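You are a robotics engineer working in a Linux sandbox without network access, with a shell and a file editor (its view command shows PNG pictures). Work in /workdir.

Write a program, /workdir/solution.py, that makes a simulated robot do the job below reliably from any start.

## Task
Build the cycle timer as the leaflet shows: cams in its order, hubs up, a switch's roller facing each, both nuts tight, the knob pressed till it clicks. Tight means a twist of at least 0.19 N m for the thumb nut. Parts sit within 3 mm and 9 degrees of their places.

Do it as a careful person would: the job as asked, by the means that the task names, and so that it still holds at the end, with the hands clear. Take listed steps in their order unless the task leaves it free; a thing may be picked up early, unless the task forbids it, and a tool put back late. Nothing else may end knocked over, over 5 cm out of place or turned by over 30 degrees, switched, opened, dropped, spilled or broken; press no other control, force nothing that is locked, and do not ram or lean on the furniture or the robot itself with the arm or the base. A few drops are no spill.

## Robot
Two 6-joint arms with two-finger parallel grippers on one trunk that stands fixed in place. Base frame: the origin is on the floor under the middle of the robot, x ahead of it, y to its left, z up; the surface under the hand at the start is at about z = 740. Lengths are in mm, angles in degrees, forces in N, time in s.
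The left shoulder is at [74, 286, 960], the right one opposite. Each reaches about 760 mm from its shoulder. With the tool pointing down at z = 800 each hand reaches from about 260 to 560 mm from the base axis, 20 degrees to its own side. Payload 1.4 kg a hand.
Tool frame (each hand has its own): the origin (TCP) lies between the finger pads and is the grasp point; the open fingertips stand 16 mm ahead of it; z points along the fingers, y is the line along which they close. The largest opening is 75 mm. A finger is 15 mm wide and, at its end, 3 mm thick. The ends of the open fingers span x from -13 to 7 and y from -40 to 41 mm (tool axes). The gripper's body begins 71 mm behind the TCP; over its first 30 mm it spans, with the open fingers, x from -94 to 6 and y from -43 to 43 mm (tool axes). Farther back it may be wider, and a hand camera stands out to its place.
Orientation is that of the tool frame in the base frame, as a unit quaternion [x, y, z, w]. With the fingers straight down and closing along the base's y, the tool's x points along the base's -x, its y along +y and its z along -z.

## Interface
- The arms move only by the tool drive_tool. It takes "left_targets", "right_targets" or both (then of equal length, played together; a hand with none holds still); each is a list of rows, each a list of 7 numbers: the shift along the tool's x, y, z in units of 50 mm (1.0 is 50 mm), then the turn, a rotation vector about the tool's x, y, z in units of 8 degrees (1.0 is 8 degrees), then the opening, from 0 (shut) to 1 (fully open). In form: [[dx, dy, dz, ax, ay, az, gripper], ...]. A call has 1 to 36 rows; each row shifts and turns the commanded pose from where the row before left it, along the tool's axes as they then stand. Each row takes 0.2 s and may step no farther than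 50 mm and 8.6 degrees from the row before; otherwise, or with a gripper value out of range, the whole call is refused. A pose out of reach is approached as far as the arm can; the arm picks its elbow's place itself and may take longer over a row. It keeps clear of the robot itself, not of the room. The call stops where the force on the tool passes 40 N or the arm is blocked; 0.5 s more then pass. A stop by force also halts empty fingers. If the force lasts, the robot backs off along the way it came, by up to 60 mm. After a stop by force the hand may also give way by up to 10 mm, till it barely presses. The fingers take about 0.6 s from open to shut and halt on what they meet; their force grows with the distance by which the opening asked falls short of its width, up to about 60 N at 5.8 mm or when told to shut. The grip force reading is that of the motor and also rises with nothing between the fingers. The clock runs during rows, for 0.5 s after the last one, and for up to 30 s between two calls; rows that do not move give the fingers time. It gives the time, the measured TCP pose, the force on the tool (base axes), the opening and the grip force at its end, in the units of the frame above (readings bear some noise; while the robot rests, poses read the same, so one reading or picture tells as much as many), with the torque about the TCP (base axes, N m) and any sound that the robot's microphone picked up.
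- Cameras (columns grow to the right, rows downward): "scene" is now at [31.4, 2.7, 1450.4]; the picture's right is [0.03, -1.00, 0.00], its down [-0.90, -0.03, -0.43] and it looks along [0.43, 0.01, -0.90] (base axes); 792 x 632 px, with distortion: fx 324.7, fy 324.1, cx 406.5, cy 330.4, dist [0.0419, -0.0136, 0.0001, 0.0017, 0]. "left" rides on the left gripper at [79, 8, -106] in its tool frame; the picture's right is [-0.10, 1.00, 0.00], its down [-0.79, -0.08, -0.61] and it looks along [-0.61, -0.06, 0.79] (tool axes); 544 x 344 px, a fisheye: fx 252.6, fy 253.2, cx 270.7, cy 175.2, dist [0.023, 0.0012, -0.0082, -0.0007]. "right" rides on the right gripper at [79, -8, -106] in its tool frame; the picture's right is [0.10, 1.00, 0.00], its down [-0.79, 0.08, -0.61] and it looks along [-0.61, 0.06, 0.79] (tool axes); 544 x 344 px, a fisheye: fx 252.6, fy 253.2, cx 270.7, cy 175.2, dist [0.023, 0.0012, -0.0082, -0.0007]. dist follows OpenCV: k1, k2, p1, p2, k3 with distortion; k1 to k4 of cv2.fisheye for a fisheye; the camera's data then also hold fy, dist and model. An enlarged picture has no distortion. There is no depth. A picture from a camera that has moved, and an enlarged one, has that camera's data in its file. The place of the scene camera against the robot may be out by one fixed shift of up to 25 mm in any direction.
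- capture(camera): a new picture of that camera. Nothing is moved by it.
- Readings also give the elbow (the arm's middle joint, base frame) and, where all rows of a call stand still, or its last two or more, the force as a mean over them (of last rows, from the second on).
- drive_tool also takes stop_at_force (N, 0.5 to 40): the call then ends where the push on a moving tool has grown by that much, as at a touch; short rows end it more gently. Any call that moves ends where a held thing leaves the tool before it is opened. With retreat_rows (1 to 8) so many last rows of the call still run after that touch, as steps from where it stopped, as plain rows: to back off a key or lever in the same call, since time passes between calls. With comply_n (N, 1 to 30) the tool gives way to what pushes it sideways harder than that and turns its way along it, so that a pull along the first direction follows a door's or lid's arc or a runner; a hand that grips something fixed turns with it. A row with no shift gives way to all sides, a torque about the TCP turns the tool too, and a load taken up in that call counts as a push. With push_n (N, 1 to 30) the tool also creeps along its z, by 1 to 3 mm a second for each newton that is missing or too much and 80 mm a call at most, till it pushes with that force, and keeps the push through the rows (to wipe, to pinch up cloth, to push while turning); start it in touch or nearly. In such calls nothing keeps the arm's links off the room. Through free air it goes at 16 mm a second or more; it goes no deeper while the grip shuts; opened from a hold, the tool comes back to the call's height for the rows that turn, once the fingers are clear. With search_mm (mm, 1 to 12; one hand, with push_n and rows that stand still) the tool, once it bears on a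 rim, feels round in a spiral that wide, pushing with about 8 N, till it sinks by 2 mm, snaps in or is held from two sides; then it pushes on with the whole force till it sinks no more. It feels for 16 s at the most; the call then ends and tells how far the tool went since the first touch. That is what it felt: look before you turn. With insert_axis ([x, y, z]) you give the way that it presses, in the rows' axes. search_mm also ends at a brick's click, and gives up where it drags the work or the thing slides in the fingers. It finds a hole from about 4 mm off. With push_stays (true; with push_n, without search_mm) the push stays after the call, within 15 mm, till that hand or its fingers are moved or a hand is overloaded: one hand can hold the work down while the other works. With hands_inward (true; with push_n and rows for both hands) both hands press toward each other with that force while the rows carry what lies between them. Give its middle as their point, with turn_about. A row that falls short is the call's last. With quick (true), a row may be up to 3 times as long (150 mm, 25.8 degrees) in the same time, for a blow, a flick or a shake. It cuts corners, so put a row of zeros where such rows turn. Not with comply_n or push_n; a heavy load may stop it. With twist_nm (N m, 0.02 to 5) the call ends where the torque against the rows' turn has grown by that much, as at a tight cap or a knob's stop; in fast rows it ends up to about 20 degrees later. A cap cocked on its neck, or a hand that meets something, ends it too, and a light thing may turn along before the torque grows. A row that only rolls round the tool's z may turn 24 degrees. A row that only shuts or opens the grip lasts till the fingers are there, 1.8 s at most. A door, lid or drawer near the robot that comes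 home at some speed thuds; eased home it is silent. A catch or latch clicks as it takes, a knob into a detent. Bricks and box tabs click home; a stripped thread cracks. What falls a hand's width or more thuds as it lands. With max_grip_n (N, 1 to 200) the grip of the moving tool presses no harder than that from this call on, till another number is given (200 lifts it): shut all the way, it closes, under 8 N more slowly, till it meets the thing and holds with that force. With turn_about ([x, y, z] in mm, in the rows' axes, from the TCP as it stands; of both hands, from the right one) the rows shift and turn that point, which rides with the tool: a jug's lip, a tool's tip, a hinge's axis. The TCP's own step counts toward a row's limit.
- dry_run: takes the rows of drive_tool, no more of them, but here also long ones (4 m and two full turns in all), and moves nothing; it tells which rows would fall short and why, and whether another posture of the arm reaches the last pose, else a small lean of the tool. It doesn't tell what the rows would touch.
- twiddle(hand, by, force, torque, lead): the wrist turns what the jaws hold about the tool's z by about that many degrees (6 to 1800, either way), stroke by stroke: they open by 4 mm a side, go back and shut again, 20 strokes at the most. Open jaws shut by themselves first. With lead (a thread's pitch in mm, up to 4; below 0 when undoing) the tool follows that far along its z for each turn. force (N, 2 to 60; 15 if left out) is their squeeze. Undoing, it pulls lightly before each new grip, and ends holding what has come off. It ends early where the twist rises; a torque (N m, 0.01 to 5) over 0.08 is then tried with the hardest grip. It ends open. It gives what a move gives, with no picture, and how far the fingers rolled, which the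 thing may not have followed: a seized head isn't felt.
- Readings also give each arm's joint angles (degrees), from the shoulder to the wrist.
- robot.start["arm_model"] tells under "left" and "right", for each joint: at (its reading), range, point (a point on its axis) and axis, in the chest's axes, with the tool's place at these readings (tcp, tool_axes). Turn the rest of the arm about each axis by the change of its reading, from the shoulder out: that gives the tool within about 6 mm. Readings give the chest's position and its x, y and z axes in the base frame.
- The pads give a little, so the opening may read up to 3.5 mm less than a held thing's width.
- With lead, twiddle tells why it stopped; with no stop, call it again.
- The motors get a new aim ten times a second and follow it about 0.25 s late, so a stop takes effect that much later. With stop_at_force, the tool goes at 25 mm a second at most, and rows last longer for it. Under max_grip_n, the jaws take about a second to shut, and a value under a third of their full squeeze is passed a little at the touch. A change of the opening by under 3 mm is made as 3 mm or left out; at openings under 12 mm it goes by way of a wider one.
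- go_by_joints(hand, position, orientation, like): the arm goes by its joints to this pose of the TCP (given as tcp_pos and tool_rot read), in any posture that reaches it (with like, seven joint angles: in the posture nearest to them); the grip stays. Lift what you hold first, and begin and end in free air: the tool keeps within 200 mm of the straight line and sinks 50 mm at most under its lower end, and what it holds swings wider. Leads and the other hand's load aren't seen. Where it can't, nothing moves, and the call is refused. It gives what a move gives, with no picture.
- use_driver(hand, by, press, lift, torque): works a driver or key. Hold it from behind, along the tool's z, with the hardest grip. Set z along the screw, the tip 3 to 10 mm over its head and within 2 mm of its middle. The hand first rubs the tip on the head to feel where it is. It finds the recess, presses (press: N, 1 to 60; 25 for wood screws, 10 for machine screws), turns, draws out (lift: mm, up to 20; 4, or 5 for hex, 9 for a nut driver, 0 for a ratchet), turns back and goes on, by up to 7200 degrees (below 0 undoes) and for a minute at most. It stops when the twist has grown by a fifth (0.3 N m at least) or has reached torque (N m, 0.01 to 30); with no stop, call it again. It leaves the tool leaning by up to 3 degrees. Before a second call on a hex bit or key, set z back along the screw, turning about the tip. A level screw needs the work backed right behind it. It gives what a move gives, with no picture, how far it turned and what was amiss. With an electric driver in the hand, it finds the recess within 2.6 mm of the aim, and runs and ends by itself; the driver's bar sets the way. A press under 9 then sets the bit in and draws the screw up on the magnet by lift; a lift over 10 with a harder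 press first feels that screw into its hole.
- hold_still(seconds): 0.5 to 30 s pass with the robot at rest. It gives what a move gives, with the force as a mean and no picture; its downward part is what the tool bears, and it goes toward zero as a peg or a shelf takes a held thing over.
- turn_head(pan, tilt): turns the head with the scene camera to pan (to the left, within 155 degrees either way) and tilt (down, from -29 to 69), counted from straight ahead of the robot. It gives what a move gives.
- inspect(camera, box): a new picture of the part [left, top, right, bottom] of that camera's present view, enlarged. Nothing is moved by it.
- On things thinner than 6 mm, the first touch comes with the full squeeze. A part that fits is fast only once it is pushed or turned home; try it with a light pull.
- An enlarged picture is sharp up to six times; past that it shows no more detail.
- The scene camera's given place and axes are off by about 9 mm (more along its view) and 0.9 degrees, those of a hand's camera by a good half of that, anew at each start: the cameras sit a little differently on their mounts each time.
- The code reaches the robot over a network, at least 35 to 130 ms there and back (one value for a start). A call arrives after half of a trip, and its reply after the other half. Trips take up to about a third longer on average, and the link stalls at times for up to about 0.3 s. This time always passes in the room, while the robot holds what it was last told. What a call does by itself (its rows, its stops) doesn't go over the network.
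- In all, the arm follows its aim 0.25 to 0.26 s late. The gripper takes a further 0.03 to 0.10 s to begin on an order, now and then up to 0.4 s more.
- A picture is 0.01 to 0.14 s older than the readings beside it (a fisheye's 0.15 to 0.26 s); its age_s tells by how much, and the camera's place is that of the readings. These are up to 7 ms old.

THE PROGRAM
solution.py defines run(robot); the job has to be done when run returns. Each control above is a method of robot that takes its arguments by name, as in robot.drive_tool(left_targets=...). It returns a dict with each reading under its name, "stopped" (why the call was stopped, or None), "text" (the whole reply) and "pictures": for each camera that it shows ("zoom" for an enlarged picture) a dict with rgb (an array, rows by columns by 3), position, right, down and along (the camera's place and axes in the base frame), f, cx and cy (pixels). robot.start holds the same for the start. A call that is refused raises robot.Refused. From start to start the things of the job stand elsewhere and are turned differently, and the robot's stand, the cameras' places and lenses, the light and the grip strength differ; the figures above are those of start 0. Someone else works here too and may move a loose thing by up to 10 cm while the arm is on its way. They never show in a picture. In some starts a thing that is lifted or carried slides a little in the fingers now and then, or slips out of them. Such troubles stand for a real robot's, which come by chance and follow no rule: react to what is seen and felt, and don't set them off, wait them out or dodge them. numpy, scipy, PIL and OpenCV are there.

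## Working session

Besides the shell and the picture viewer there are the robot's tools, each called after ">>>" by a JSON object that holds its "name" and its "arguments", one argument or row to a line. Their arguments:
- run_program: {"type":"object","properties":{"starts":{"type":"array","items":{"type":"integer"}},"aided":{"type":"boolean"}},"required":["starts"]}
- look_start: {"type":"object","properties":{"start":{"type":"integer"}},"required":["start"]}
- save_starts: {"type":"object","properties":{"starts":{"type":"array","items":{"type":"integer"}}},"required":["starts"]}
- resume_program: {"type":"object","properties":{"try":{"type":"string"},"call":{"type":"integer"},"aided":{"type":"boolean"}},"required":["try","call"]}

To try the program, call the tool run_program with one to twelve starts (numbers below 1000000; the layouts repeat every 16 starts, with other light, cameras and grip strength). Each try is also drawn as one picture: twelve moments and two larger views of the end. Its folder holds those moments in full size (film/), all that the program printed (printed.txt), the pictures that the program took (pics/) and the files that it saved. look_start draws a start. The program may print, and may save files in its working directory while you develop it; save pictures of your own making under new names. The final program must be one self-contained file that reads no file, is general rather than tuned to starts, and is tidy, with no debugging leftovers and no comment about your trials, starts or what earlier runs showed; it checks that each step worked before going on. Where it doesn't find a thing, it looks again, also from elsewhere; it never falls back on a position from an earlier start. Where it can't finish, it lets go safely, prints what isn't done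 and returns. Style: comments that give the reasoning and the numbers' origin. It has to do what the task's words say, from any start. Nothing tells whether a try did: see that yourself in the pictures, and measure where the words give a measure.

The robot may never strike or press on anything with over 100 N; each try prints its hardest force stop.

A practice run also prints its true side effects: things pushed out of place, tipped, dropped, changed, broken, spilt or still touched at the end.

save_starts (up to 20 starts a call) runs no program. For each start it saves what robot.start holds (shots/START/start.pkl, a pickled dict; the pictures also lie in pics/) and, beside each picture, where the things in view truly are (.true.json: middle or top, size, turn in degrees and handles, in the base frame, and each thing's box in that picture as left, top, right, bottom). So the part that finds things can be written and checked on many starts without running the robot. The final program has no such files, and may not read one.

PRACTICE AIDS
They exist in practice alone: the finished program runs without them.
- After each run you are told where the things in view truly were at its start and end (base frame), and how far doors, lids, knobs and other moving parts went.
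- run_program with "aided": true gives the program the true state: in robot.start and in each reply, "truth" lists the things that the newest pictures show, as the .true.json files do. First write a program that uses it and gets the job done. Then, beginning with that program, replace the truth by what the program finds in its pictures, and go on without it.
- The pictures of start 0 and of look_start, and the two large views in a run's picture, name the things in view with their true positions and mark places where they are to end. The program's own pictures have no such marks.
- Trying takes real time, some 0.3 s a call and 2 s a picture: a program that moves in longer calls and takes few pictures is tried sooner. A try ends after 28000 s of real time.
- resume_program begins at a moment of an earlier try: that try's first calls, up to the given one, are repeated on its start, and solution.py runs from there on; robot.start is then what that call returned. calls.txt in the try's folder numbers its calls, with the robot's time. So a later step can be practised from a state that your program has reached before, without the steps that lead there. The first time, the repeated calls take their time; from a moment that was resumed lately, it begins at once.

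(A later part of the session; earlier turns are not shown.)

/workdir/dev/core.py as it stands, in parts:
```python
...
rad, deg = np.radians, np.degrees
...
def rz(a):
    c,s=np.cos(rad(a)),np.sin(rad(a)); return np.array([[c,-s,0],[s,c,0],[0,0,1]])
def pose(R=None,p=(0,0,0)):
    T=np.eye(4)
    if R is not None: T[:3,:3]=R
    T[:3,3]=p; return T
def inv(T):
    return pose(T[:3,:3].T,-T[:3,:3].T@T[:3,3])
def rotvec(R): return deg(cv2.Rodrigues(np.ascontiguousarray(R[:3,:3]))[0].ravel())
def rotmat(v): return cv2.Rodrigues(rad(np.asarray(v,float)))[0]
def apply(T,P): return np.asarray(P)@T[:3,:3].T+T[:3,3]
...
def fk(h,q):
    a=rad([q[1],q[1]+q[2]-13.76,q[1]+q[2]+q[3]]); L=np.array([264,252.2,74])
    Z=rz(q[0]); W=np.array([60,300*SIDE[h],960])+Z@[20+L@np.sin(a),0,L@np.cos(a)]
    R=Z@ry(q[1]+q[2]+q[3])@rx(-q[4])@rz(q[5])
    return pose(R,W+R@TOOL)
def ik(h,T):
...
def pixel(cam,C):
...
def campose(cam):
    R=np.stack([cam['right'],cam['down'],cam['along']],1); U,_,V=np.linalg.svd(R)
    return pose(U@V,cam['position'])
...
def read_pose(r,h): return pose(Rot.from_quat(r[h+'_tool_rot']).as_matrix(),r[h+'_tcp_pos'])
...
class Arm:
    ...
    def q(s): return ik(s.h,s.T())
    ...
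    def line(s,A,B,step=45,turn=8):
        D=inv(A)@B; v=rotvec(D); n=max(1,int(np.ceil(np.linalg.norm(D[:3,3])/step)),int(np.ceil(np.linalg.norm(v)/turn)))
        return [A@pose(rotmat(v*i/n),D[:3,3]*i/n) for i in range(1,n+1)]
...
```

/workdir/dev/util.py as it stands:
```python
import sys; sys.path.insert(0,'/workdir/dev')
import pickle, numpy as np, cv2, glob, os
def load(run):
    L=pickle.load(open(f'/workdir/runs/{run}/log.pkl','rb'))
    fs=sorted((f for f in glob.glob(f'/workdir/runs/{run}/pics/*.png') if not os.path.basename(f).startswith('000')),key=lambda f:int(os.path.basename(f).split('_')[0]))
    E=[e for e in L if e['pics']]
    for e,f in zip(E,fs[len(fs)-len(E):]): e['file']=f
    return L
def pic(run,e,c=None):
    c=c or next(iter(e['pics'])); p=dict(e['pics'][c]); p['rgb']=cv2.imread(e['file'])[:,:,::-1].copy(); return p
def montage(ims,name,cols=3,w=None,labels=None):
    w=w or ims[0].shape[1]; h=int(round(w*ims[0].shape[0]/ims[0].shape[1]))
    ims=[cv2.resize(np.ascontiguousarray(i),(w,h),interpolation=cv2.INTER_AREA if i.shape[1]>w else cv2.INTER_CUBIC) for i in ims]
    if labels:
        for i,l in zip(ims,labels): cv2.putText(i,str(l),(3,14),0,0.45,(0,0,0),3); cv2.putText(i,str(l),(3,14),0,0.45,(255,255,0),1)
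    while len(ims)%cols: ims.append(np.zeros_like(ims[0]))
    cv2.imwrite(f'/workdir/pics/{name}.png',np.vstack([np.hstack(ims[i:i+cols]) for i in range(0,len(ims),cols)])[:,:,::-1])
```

View /workdir/pics/c1.png

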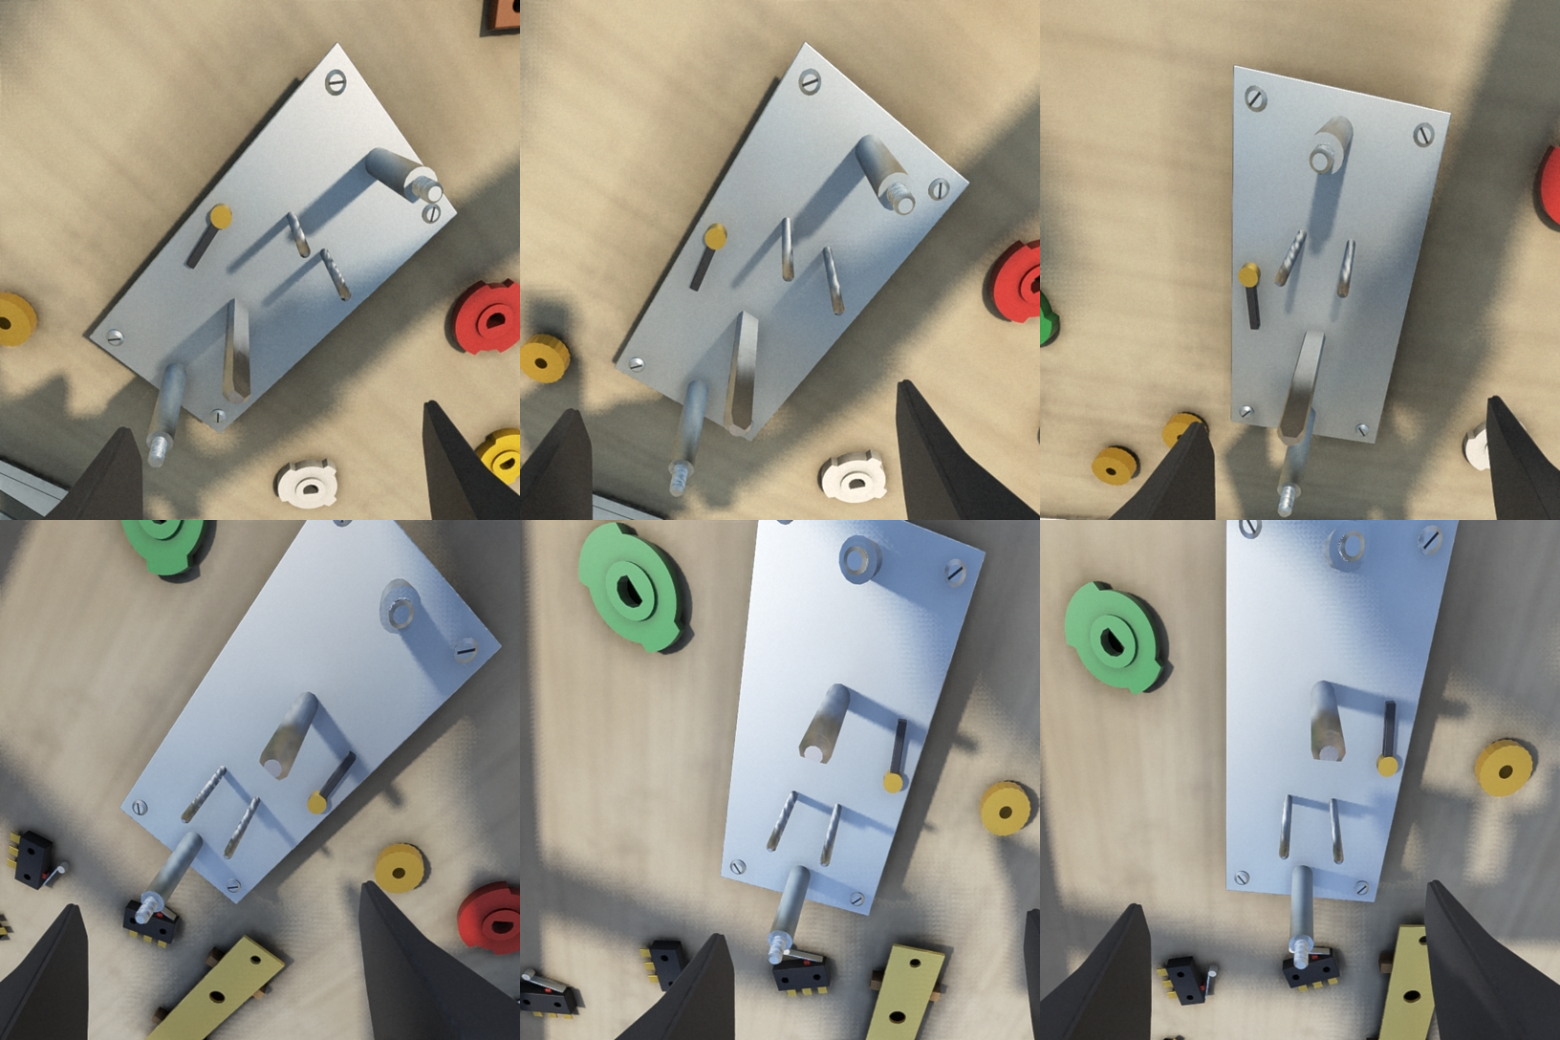

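```bash
cd /workdir/dev && cat > vis.py <<'EOF'
from scipy.spatial import ConvexHull
def ring(r,x=0.,y=0.,a0=0.,a1=360.,n=None):
    whole=a1-a0>=360
    n=n or max(3,int(round((a1-a0)/8)))
    a=rad(np.linspace(a0,a1,n,endpoint=not whole))
    return np.stack([x+r*np.cos(a),y+r*np.sin(a)],1)
def rect(x0,x1,y0,y1): return np.array([[x0,y0],[x1,y0],[x1,y1],[x0,y1]],float)
def level(xy,z): return np.c_[xy,np.full(len(xy),z)]
class Shape:
    def __init__(s,gap=1.2):
        s.gap=gap; s.P=np.zeros((0,3)); s.D=np.zeros((0,3)); s.W=np.zeros(0); s.solids=[]; s.limbs=[]; s.hulls=[]
    def edge(s,pts,closed=False,weight=1.,gap=None):
        pts=np.asarray(pts,float)
        if closed: pts=np.vstack([pts,pts[:1]])
        d=np.diff(pts,axis=0); l=np.linalg.norm(d,axis=1); c=np.r_[0,np.cumsum(l)]
        n=max(1,int(c[-1]/(gap or s.gap)+.37)); t=(np.arange(n)+.5)*c[-1]/n; i=np.searchsorted(c,t)-1
        s.P=np.vstack([s.P,pts[i]+d[i]*((t-c[i])/l[i])[:,None]]); s.D=np.vstack([s.D,d[i]/l[i,None]]); s.W=np.r_[s.W,np.full(n,weight)]
    def solid(s,pts):
        s.hulls.append(np.asarray(pts,float)); s.solids.append(np.unique(ConvexHull(pts).equations.round(5),axis=0))
    def block(s,xy,z0,z1,weight=1.,foot=.5):
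        s.edge(level(xy,z1),True,weight)
        if foot:
            s.edge(level(xy,z0),True,weight*foot)
            for p in xy: s.edge([[*p,z0],[*p,z1]],weight=weight*foot)
        s.solid(np.vstack([level(xy,z0),level(xy,z1)]))
    def limb(s,x,y,r,z0,z1,a0=0.,a1=360.,weight=1.):
        n=max(1,int((z1-z0)/s.gap+.37)); s.limbs.append((x,y,r,z0+(np.arange(n)+.5)*(z1-z0)/n,a0,a1,weight))
    def rod(s,x,y,r,z0,z1,top=1.,foot=.5,side=1.):
        if top: s.edge(level(ring(r,x,y),z1),True,top,gap=min(s.gap,r/2))
        if foot: s.edge(level(ring(r,x,y),z0),True,foot,gap=min(s.gap,r/2))
        if side: s.limb(x,y,r,z0,z1,weight=side)
        c=ring(r,x,y,n=24 if r>8 else 10); s.solid(np.vstack([level(c,z0),level(c,z1)]))
    def samples(s,eye):
        P,D,W=[s.P],[s.D],[s.W]
        for x,y,r,z,a0,a1,w in s.limbs:
            d=np.hypot(eye[0]-x,eye[1]-y)
            if d<1.5*r: continue
            for sign in (1,-1):
                a=np.arctan2(eye[1]-y,eye[0]-x)+sign*np.arccos(r/d)
                if (deg(a)-a0)%360<=a1-a0:
                    P.append(np.stack([np.full(len(z),x+r*np.cos(a)),np.full(len(z),y+r*np.sin(a)),z],1)); D.append(np.tile([0,0,1.],(len(z),1))); W.append(np.full(len(z),w))
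        return np.vstack(P),np.vstack(D),np.concatenate(W)
    def hides(s,P,eye,grow=-.12):
        out=np.zeros(len(P),bool); P=P.astype(np.float32)
        for E in s.solids:
            E=E.astype(np.float32)
            a=P@E[:,:3].T+(E[:,3]-grow); b=(E[:,:3]@eye+E[:,3]-grow).astype(np.float32)
            t=a/(a-b+1e-9)
            enter=np.where(a>0,np.where(b<0,t,2),0).max(1); leave=np.where((a<=0)&(b>0),t,1).min(1)
            out|=enter<leave
        return out
class View:
    def __init__(s,cam):
        s.cam=cam; s.rgb=cam['rgb']; s.h,s.w=s.rgb.shape[:2]; s.f=cam['f']; s.tensors={}
    def tensor(s,blur):
        if blur not in s.tensors: s.tensors[blur]=edge_tensor(s.rgb,blur)
        return s.tensors[blur]
    def inside(s,uv,m=3): return (uv[...,0]>m)&(uv[...,0]<s.w-1-m)&(uv[...,1]>m)&(uv[...,1]<s.h-1-m)
def edge_tensor(rgb,blur):
    im=cv2.GaussianBlur(rgb.astype(np.float32),(0,0),blur)
    light=cv2.GaussianBlur(im.max(2),(0,0),3*blur)+40
    gx=cv2.Sobel(im,cv2.CV_32F,1,0,ksize=3); gy=cv2.Sobel(im,cv2.CV_32F,0,1,ksize=3)
    k=(np.hypot(blur,1.)*2.5/8/light)**2
    return np.stack([(gx*gx).sum(2)*k,(gx*gy).sum(2)*k,(gy*gy).sum(2)*k],2)
def sample(im,uv): return cv2.remap(im,uv[...,0].astype(np.float32),uv[...,1].astype(np.float32),cv2.INTER_LINEAR)
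def along(J,n):
    nx,ny=n[...,0],n[...,1]
    return J[...,0]*nx*nx+2*J[...,1]*nx*ny+J[...,2]*ny*ny
def visible(shape,T,view,others=()):
    eye=inv(T)[:3,3]; P,D,W=shape.samples(eye); C=apply(T,P)
    k=(C[:,2]>10)&view.inside(pixel(view.cam,C)); P,D,W=P[k],D[k],W[k]
    k=~shape.hides(P,eye); P,D,W=P[k],D[k],W[k]
    for o,To,grow in others:
        X=inv(To); k=~o.hides(apply(X@T,P),X[:3,3],grow); P,D,W=P[k],D[k],W[k]
    return P,D,W
def normals(view,T,P,D):
    C=apply(T,P); uv=pixel(view.cam,C); t=pixel(view.cam,C+.1*D@T[:3,:3].T)-uv; l=np.linalg.norm(t,axis=1)+1e-9
    return C,uv,np.stack([t[:,1],-t[:,0]],1)/l[:,None],np.clip(l*C[:,2]/view.f/.1,0,1)
def nearest_edges(view,uv,n,sigma):
    blur=1. if sigma<3.5 else 2.
    step=blur*.5; m=int(np.ceil(2.5*sigma/step))+1; o=np.arange(-m,m+1)*step
    J=sample(view.tensor(blur),uv[:,None]+o[None,:,None]*n[:,None]); g2=np.maximum(along(J,n[:,None]),1e-12); g=np.sqrt(g2)
    strong=(g2/(g2+FAINT**2)*(g2/(J[...,0]+J[...,2]+1e-9))**3*g**.25)[:,1:-1]
    peak=(g[:,1:-1]>=g[:,:-2])&(g[:,1:-1]>g[:,2:]); i=np.argmax(strong*peak*np.exp(-.5*(o[1:-1]/sigma)**2),1); k=np.arange(len(uv))
    a,b,c=g[k,i],g[k,i+1],g[k,i+2]
    return o[i+1]+step*np.clip(.5*(a-c)/np.minimum(a-2*b+c,-1e-9),-1,1),strong[k,i]*peak[k,i]
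FAINT=.06
class Fit: pass
def jacobian(view,T,P,n):
    uv=pixel(view.cam,apply(T,P)); J=np.empty((len(P),6))
    for i in range(6):
        d=np.zeros(6); d[i]=.01; J[:,i]=((pixel(view.cam,apply(T@twist(d),P))-uv)*n).sum(1)/.01
    return J
def twist(d): return pose(rotmat(d[3:]),d[:3])
def untwist(T): return np.r_[T[:3,3],rotvec(T)]
def fit(shape,T,view,others=(),prior=(10,10,10,3,3,10),reach=2.,T0=None):
    """T: shape in camera; reach in mm."""
    T0=T if T0 is None else T0; I0=np.diag(1/np.square(prior))
    sig=max(1.,reach*view.f/np.linalg.norm(T[:3,3])/2); sigs=[]
    while sig>1.2: sigs.append(sig); sig*=.7
    out=Fit(); out.T=T; out.score=0.; out.info=I0; out.count=0
    for it,sig in enumerate(sigs+[1.2,1.,1.]):
        if it%3==0: P,D,W=visible(shape,T,view,others)
        if len(P)<20: return out
        C,uv,n,l=normals(view,T,P,D); r,g=nearest_edges(view,uv,n,sig); J=jacobian(view,T,P,n); w0=W*l*g; e=untwist(inv(T)@T0); d=np.zeros(6)
        for _ in range(5):
            w=w0/(1+((r-J@d)/(.6*sig))**2)**2/(4*sig**2)
            H=J.T@(J*w[:,None]); d=np.linalg.solve(H+I0,J.T@(w*r)+I0@e)
        T=T@twist(d)
    res=r-J@d
    out.T=T; out.info=H; out.count=len(P); out.score=float((W*l*np.minimum(g/.5,1)*np.exp(-.5*(res/.9)**2)).sum()/(W*l).sum())
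    out.P,out.target,out.n,out.w,out.res=P,uv+r[:,None]*n,n,w,res
    return out
EOF
cat > shapes0.py <<'EOF'
FRAME=dict(hx=82.,hy=42.,post=68.,post_r=6.,post_h=66.5,stud_r=3.,stud_h=78.5,sx=-22.,sr=4.8,sflat=2.8,sh=84.,st=88.,str_=2.8,px=27.,py=11.,pr=2.,ph=60.,scx=73.,scy=33.,scr=4.,kx=6.,ky=33.,kr=5.,kh=8.,ax0=-18.,ay0=29.6,ax1=1.,ay1=32.3,aw=2.,ah=7.)
def frame_shape(p=FRAME):
    s=Shape(2.); g=lambda *k:[p[i] for i in k]
    s.block(rect(-p['hx'],p['hx'],-p['hy'],p['hy']),-30,0,foot=0)
    for k in (-1,1):
        s.rod(k*p['post'],0,p['post_r'],0,p['post_h'])
        s.rod(k*p['post'],0,p['stud_r'],p['post_h'],p['stud_h'],top=.5,foot=0)
        s.rod(p['px'],k*p['py'],p['pr'],0,p['ph'],top=0,foot=0)
        for j in (-1,1): s.edge(level(ring(p['scr'],j*p['scx'],k*p['scy']),.3),True,.5)
    a=deg(np.arccos(p['sflat']/p['sr'])); D=ring(p['sr'],p['sx'],0,a,360-a,10)
    s.limb(p['sx'],0,p['sr'],0,p['sh'],a,360-a)
    for c in (D[0],D[-1]): s.edge([[*c,0],[*c,p['sh']]],weight=.7)
    s.solid(np.vstack([level(D,0),level(D,p['sh']),level(ring(p['str_'],p['sx'],n=8),p['st'])]))
    s.edge(level(ring(p['str_'],p['sx']),p['st']),True,.5,gap=1.5)
    s.rod(p['kx'],p['ky'],p['kr'],0,p['kh'])
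    s.block(np.array([[p['ax0'],p['ay0']-p['aw']],[p['ax1'],p['ay1']-p['aw']],[p['ax1'],p['ay1']+p['aw']],[p['ax0'],p['ay0']+p['aw']]]),1,p['ah'],foot=0)
    return s
EOF
cat >> util.py <<'EOF'
def lib(*files):
    ns={}
    exec(compile('\n'.join(open('/workdir/dev/'+f).read() for f in files),'lib','exec'),ns); return {k:v for k,v in ns.items() if not k.startswith('__')}
def overlay(G,view,shape,T,others=(),scale=1,col=(255,0,255),im=None):
    im=cv2.resize(view.rgb,None,fx=scale,fy=scale,interpolation=cv2.INTER_CUBIC) if im is None else im
    P,D,W=G['visible'](shape,T,view,others); uv=(G['pixel'](view.cam,G['apply'](T,P))+.5)*scale-.5
    for u,v in uv: cv2.circle(im,(int(u*16),int(v*16)),12,col,-1,cv2.LINE_AA,4)
    return im
EOF
cat > t1.py <<'EOF'
from util import *
G=lib('core.py','vis.py','shapes0.py'); globals().update(G)
S=frame_shape(); out=[]; ims=[]
for r in ('006_start1','006_start6'):
    for e in load(r):
        if e['note']!='frame': continue
        t=next(t for t in e['reply']['truth'] if t['name']=='timer frame') if any(t['name']=='timer frame' for t in e['reply'].get('truth',[])) else t
        W=pose(rz(t['yaw']),[*t['centre'][:2],770]); p=pic(r,e); v=View(p); T0=inv(campose(p))@W
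        t0=time.time()
        # coarse shift in the picture
        P,D,Wt=visible(S,T0,v); C,uv,n,l=normals(v,T0,P,D); J=v.tensor(3.)
        sh=np.stack(np.meshgrid(np.arange(-70,71,4),np.arange(-70,71,4)),-1).reshape(-1,2)
        g=along(sample(J,uv[None,::2]+sh[:,None]),n[None,::2]); sc=(g/(g+.1**2)).mean(1)
        best=None
        for i in np.argsort(-sc)[:4]:
            a=pixel(p,T0[:3,3]); ray=lambda q:np.array([(q[0]-p['cx'])/p['f'],(q[1]-p['cy'])/p['f'],1])/np.linalg.norm([(q[0]-p['cx'])/p['f'],(q[1]-p['cy'])/p['f'],1])
            T1=pose(rotmat(deg(np.cross(ray(a),ray(a+sh[i])))))@T0
            f=fit(S,T1,v,reach=8,prior=(20,20,20,6,6,10))
            if best is None or f.score>best.score: best=f
        f=best; Tc=W@inv(f.T); Tr=campose(p)
        print(r,e['n'],'%.2f'%f.score,Tc[:3,3]-Tr[:3,3],rotvec(Tc[:3,:3]@Tr[:3,:3].T),ik('left',read_pose(e['last'],'left')).round(0),'%.1fs'%(time.time()-t0))
        out.append((r,e,f.T,f.score)); ims.append(overlay(G,v,S,f.T))
pickle.dump(out,open('frames.pkl','wb'))
montage(ims[0:32:8],'c1',2,700)
EOF
python3 t1.py
```

```text
006_start1 3 0.65 [-8.9  10.68 -9.83] [-1.77 -0.68 -3.46] [-10.  45.  57.  85.   3. -67.] 0.4s
006_start1 5 0.67 [ -0.01  13.09 -11.78] [-0.99 -0.07 -3.36] [-10.  45.  56.  80.   0. -38.] 0.3s
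006_start1 7 0.30 [ 6.97  2.04 -0.82] [-0.98 -1.02 -1.16] [-14.  34.  73.  72.  -1.  37.] 0.3s
006_start1 9 0.68 [  0.33  12.41 -12.38] [-1.37 -0.57 -3.81] [-11.  45.  58.  77.  -1. -30.] 0.3s
006_start1 11 0.67 [ -0.24  12.55 -10.54] [-1.32 -0.2  -3.79] [ -6.  29.  79.  73.  -0. -35.] 0.3s
006_start1 13 0.64 [-11.25   4.72 -10.07] [-0.89 -0.32 -3.31] [ -10.   36.   67.   76.   -0. -102.] 0.2s
006_start1 15 0.66 [ -5.33  13.23 -12.24] [-1.16 -0.51 -3.29] [-13.  35.  72.  72.   0. -57.] 0.3s
006_start1 17 0.61 [ 10.56  12.32 -11.09] [-0.73 -0.22 -3.64] [-20.  22.  92.  50.  11.   6.] 0.3s
006_start1 19 0.52 [  9.75   5.02 -12.27] [-0.05 -0.02 -3.84] [-9. 45. 59. 75.  0. -0.] 0.2s
006_start1 21 0.68 [  8.91  -6.48 -16.4 ] [-1.6  -0.29 -3.27] [-21.  37.  67.  76.  -0.  82.] 0.2s
006_start1 23 0.58 [ 13.67   3.1  -16.25] [-1.71 -0.45 -3.83] [-11.  51.  49.  80.   0.  43.] 0.2s
006_start1 25 0.67 [  9.42   9.7  -14.98] [-1.35 -0.32 -3.37] [-19.  44.  54.  82.  -0.   3.] 0.2s
006_start1 27 0.69 [  1.6   12.35 -11.91] [-1.29 -0.07 -3.71] [ -9.  37.  71.  72.   0. -30.] 0.2s
006_start1 29 0.58 [ 14.66   2.9  -12.69] [-0.75  0.27 -3.5 ] [-21.  18.  95.  58.   9.  44.] 0.2s
006_start1 31 0.66 [ 14.02   4.53 -13.55] [-0.87  0.05 -3.53] [-21.  36.  73.  66.   7.  35.] 0.3s
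006_start1 33 0.63 [ -5.68  12.98 -11.25] [-1.4  -0.53 -3.56] [-16.  49.  48.  84.   2. -56.] 0.3s
006_start6 3 0.67 [-3.23 -4.73 -7.52] [-1.85  2.05  4.22] [-33.  21.  94.  64.  -0.  35.] 0.3s
006_start6 5 0.66 [ 6.3  -6.58 -2.68] [-1.84  2.31  3.67] [-29.  26.  84.  69.  -7.  -2.] 0.3s
006_start6 7 0.71 [ 2.66 -7.34 -4.75] [-1.69  2.2   3.95] [-24.  36.  72.  76. -11.  23.] 0.3s
006_start6 9 0.59 [-11.68   8.72  -7.63] [-1.3   2.    4.21] [-27.  27.  89.  69. -10. 113.] 0.3s
006_start6 11 0.69 [-1.76 -4.12 -7.67] [-1.66  2.64  4.09] [-31.  27.  88.  65.  -0.  37.] 0.3s
006_start6 13 0.71 [ -4.28   0.31 -12.5 ] [-1.88  1.68  4.97] [-35.  41.  63.  84.  10.  47.] 0.3s
006_start6 15 0.67 [-11.63   4.77 -10.64] [-1.32  2.05  4.15] [-35.   8. 112.  60.   0.  92.] 0.2s
006_start6 17 0.69 [-5.45 -8.08 -3.24] [-1.75  2.06  3.65] [-18.  18.  95.  69. -18.  56.] 0.3s
006_start6 19 0.71 [-1.89 -5.86 -7.58] [-1.65  2.13  4.05] [-29.  32.  73.  74.  -1.  38.] 0.3s
006_start6 21 0.60 [-5.31 -2.63 -7.74] [-1.58  2.69  4.27] [-34.  14. 102.  64.  -0.  52.] 0.3s
006_start6 23 0.64 [ 1.42 -3.26 -9.16] [-2.44  1.98  3.76] [-35.  21.  97.  58.  13.  19.] 0.2s
006_start6 25 0.65 [-10.44   9.99 -11.66] [-1.47  2.24  3.76] [-36.  14. 107.  51.  -3. 113.] 0.2s
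006_start6 27 0.63 [ -9.81   7.34 -11.93] [-1.99  2.35  3.94] [-35.  31.  79.  70.  -0.  96.] 0.2s
006_start6 29 0.66 [ 5.84 -5.53 -5.26] [-2.36  2.02  3.73] [-25.  24.  88.  69.  -0.   6.] 0.2s
006_start6 31 0.72 [-4.5  -1.6  -8.73] [-1.82  2.37  4.13] [-34.  27.  86.  68.  -0.  45.] 0.2s
006_start6 33 0.69 [ -7.11  11.89 -16.16] [-1.67  1.95  4.09] [-45.  26.  92.  62.  17.  96.] 0.2s
```

View /workdir/pics/c1.png

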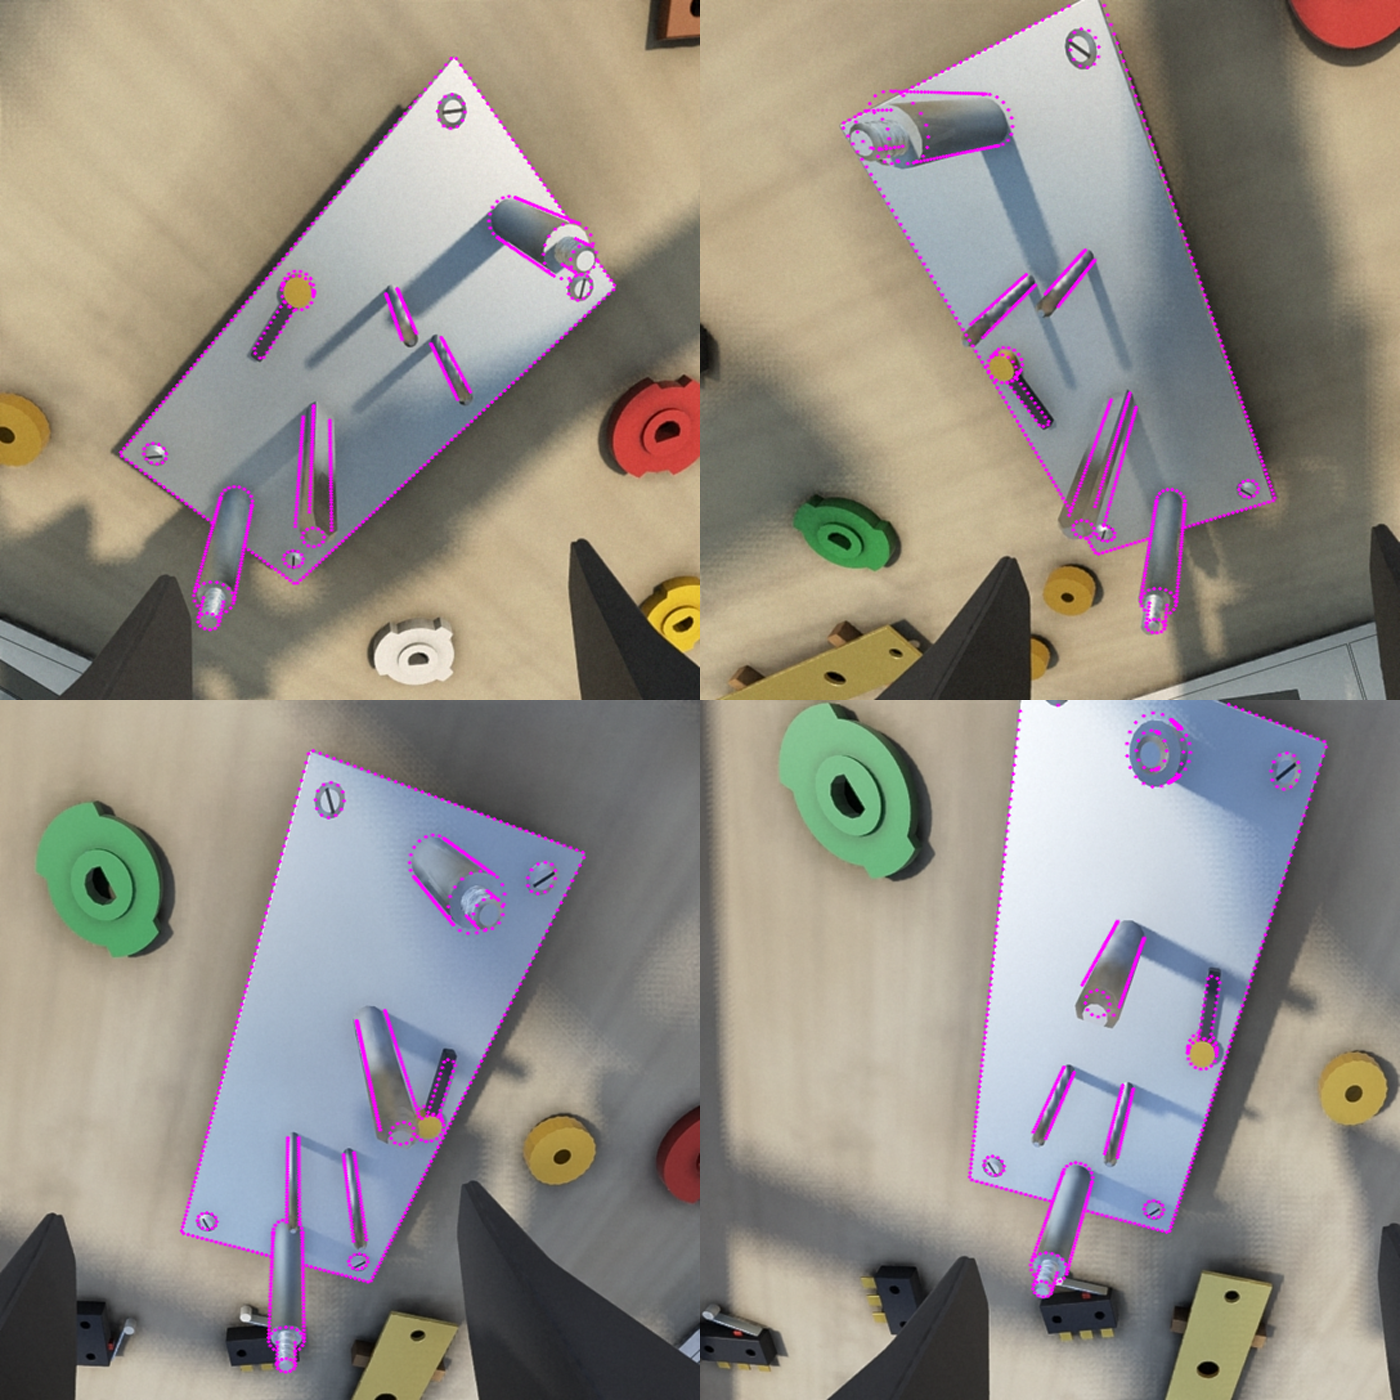

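```bash
cd /workdir/dev && cat >> util.py <<'EOF'
def bundle(G,make,p,free,items,rounds=4,reach=1.,prior=(5,5,5,2,2,3),verbose=True):
    """items: list of [view,T,others]; refines p[free] in place"""
    from scipy.spatial import cKDTree
    for it in range(rounds):
        S=make(p); Sp=[make({**p,k:p[k]+1e-3}) for k in free]; H=np.eye(len(free))*.5; g=np.zeros(len(free)); sc=[]
        for item in items:
            v,T,others=item[:3]
            f=G['fit'](S,T,v,others,prior=item[3] if len(item)>3 else prior,reach=reach,T0=item[4] if len(item)>4 else None); item[1]=f.T; sc.append(f.score)
            if f.count<20: continue
            eye=G['inv'](f.T)[:3,3]; A=S.samples(eye)[0]; idx=cKDTree(A).query(f.P)[1]
            uv=G['pixel'](v.cam,G['apply'](f.T,A[idx])); K=np.zeros((len(idx),len(free)))
            for j,s in enumerate(Sp):
                B=s.samples(eye)[0]
                if len(B)==len(A): K[:,j]=((G['pixel'](v.cam,G['apply'](f.T,B[idx]))-uv)*f.n).sum(1)/1e-3
            J=G['jacobian'](v,f.T,f.P,f.n); w=f.w; r=f.res
            JJ=J.T@(J*w[:,None])+np.diag(1/np.square(item[3] if len(item)>3 else prior)); JK=J.T@(K*w[:,None])
            H+=K.T@(K*w[:,None])-JK.T@np.linalg.solve(JJ,JK); g+=K.T@(w*r)
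        d=np.linalg.solve(H,g)*1.5
        for k,x in zip(free,d): p[k]+=float(x)
    if verbose: print('score %.3f (min %.2f)'%(np.mean(sc),min(sc)),' '.join('%s=%.2f'%(k,p[k]) for k in free))
    return sc
EOF
cat > t2.py <<'EOF'
from util import *
G=lib('core.py','vis.py','shapes0.py'); globals().update(G)
out=[o for o in pickle.load(open('frames.pkl','rb')) if o[3]>.6]
items=[[View(pic(r,e)),T,()] for r,e,T,s in out]
p=dict(FRAME); free=[k for k in p if k not in('hx','sh','ph','ax0','ax1')]
for reach in (2,1,1): sc=bundle(G,frame_shape,p,free,items,reach=reach)
pickle.dump([(o[0],o[1],i[1],s) for o,i,s in zip(out,items,sc)],open('frames2.pkl','wb'))
EOF
python3 t2.py
cat > t3.py <<'EOF'
from util import *
from scipy.optimize import least_squares
G=lib('core.py','vis.py','shapes0.py'); globals().update(G)
out=pickle.load(open('frames2.pkl','rb'))
for run in ('006_start1','006_start6'):
    D=[(ik('left',read_pose(e['last'],'left')),T,inv(read_pose(e['last'],'left'))@campose(e['pics']['zoom']),e) for r,e,T,s in out if r==run]
    t=next(t for t in D[0][3]['reply']['truth'] if t['name']=='timer frame'); W=pose(rz(t['yaw']),[*t['centre'][:2],770])
    M=D[0][2]
    print(run,len(D),'mount spread',np.std([untwist(inv(M)@d[2]) for d in D],0))
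    def res(x,full=False):
        R=[]
        for q,T,_,e in D:
            a=rad([q[1],q[1]+q[2]-13.76,q[1]+q[2]+q[3]])
            qq=q+x[:6]+np.array([0,x[18]*np.sin(a[0]),x[19]*np.sin(a[1]),0,0,0])
            E=untwist(inv(W@twist(x[12:18]))@fk('left',qq)@M@twist(x[6:12])@T@pose(None,[0,0,0]))
            E[:3]+=np.cross(rad(E[3:]),[0,0,70]); R.append(E)
        R=np.array(R)
        if full: return R
        return np.r_[(R/[.3,.3,.3,.15,.15,.15]).ravel(),x/np.array([2]*6+[5,5,5,.5,.5,.5]+[.3,.3,.5,.01,.01,.3]+[1,1])]
    x=least_squares(res,np.zeros(20)).x
    print('dq',x[:6],'mount',x[6:12],'frame',x[12:18],'sag',x[18:]); R=res(x,True); print('rms',R.std(0)); print(R)
EOF
python3 t3.py
```

```text
score 0.793 (min 0.73) hy=41.97 post=68.02 post_r=5.45 post_h=64.60 stud_r=3.01 stud_h=78.22 sx=-20.91 sr=4.96 sflat=2.66 st=88.79 str_=2.61 px=26.99 py=11.00 pr=1.91 scx=73.05 scy=33.04 scr=4.21 kx=5.97 ky=33.03 kr=4.45 kh=7.33 ay0=29.61 ay1=32.36 aw=2.05 ah=5.73
score 0.824 (min 0.73) hy=41.97 post=68.02 post_r=5.44 post_h=64.58 stud_r=3.02 stud_h=78.21 sx=-20.23 sr=5.05 sflat=2.67 st=88.87 str_=2.77 px=26.98 py=11.00 pr=1.90 scx=73.06 scy=33.05 scr=4.23 kx=5.96 ky=33.03 kr=4.45 kh=7.33 ay0=29.63 ay1=32.37 aw=2.08 ah=5.54
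score 0.824 (min 0.73) hy=41.97 post=68.02 post_r=5.44 post_h=64.58 stud_r=3.02 stud_h=78.21 sx=-20.21 sr=5.05 sflat=2.66 st=88.81 str_=2.78 px=26.98 py=11.00 pr=1.90 scx=73.07 scy=33.05 scr=4.23 kx=5.96 ky=33.03 kr=4.45 kh=7.33 ay0=29.63 ay1=32.37 aw=2.09 ah=5.51
006_start1 12 mount spread [0.14 0.21 0.13 0.05 0.05 0.04]
dq [ 0.34 -0.82  1.04 -1.12 -1.42  3.79] mount [ 4.94 -5.44 12.04 -0.16 -0.01  0.16] frame [ 0.13 -0.05  0.14  0.   -0.   -0.12] sag [0.24 0.06]
rms [0.43 1.01 0.44 0.08 0.18 0.15]
[[ 0.93 -1.34 -0.09 -0.02 -0.43  0.17]
 [-0.25  1.45  0.15  0.02  0.04 -0.12]
 [-0.14 -1.4  -0.77 -0.13 -0.05  0.21]
 [ 0.31 -1.   -0.8  -0.06  0.33  0.17]
 [-0.52  1.05 -0.37  0.06 -0.03 -0.13]
 [-0.13  1.47  0.35  0.16  0.05 -0.14]
 [ 0.15  0.32 -0.06  0.04  0.12 -0.01]
 [-0.21 -0.36  0.76  0.1  -0.07 -0.2 ]
 [ 0.45  0.66  0.37  0.16 -0.11 -0.1 ]
 [-0.15 -1.01  0.16 -0.01  0.1   0.18]
 [ 0.37  0.54  0.21  0.09 -0.12 -0.17]
 [-0.67 -0.45  0.14  0.03 -0.21  0.13]]
006_start6 15 mount spread [0.17 0.13 0.15 0.05 0.04 0.06]
dq [ 1.8  -0.24  3.51 -0.08 -2.83 -2.71] mount [-1.42  5.41  9.56  0.41 -0.06 -0.21] frame [-0.19 -0.5  -0.61 -0.   -0.01  0.61] sag [ 0.38 -2.94]
rms [0.81 0.51 0.41 0.18 0.19 0.22]
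[[ 0.45 -0.49 -0.75 -0.17  0.04 -0.21]
 [-0.38  0.26 -0.19 -0.18 -0.14  0.26]
 [-0.99 -0.66  0.19 -0.36 -0.05  0.19]
 [ 1.03  0.12  0.15  0.08 -0.13  0.04]
 [-0.67 -0.36  0.47  0.    0.43 -0.54]
 [ 0.21 -0.31  0.09  0.02 -0.35 -0.06]
 [-1.31 -0.66 -0.38 -0.33 -0.08  0.29]
 [ 0.46  0.06 -0.18  0.02  0.03 -0.03]
 [ 0.7  -0.21 -0.16  0.04 -0.25 -0.25]
 [ 0.74  0.4  -0.03  0.22 -0.02  0.03]
 [ 0.64 -0.45 -0.11 -0.07 -0.33 -0.01]
 [-1.43  1.17 -0.18  0.03 -0.03  0.2 ]
 [-0.85  0.84 -0.01  0.03 -0.09  0.32]
 [ 0.84 -0.23 -0.27 -0.09 -0.07 -0.03]
 [ 0.37  0.03  1.15  0.32 -0.34 -0.04]]
```

```bash
cd /workdir/dev
python3 - <<'EOF'
s=open('shapes0.py').read()
s=s.replace(s[:s.index('\n')],"FRAME=dict(hx=82.,hy=42.,post=68.,post_r=5.45,post_h=64.6,stud_r=3.,stud_h=78.2,sx=-20.2,sr=5.05,sflat=2.66,sh=84.,st=88.8,str_=2.78,px=27.,py=11.,pr=1.9,ph=60.,scx=73.05,scy=33.05,scr=4.23,kx=6.,ky=33.,kr=4.45,kh=7.33,ax0=-18.,ay0=29.6,ax1=1.,ay1=32.35,aw=2.1,ah=5.5)")
open('shapes0.py','w').write(s)
EOF
cat > t4.py <<'EOF'
from util import *
G=lib('core.py','vis.py','shapes0.py'); globals().update(G)
CAL={'006_start1':([0.34,-0.82+.15,1.04,-1.12,-1.42,3.79],[4.94,-5.44,12.04,-.16,-.01,.16])}
def rectify(p,T,z,half=30,res=8):
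    g=(np.arange(2*half*res)+.5)/res-half; X,Y=np.meshgrid(g,-g); uv=pixel(p,apply(T,np.stack([X,Y,np.full_like(X,z)],-1)))
    return sample(p['rgb'],uv)
ims=[];keep=[]
for r in ('006_start1','006_start6'):
  L=load(r); things=L[0]['reply'].get('truth') or next(e['reply']['truth'] for e in L if e['reply'].get('truth'))
  for e in L:
    if not e['note'] or e['note']=='frame': continue
    h=e['args']['camera']; X=read_pose(e['last'],h); p=pic(r,e); v=View(p)
    c=[t for t in e['reply']['truth'] if t['name']==e['note']]
    if not c: print('none',e['note']); continue
    t=min(c,key=lambda t:np.linalg.norm(np.array(t['centre'])-X[:3,3])); W=pose(rz(t['yaw']),[*t['centre'][:2],740])
    cam=campose(p)
    if h=='left' and r in CAL: cam=fk(h,ik(h,X)+CAL[r][0])@inv(X)@cam@twist(CAL[r][1])
    keep.append((r,e,inv(cam)@W,t))
    if h=='left' and r in CAL or e['note'] in('green cam','micro switch') and r in CAL and e['n']<62:
        im=rectify(p,inv(cam)@W,8,32,6)
        for k in range(-30,31,10): cv2.line(im,(192+6*k,186),(192+6*k,198),(255,0,255)); cv2.line(im,(186,192+6*k),(198,192+6*k),(255,0,255))
        ims.append(im)
pickle.dump(keep,open('parts.pkl','wb'))
montage(ims,'c1',3)
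EOF
python3 t4.py
```

```text
(no output)
```

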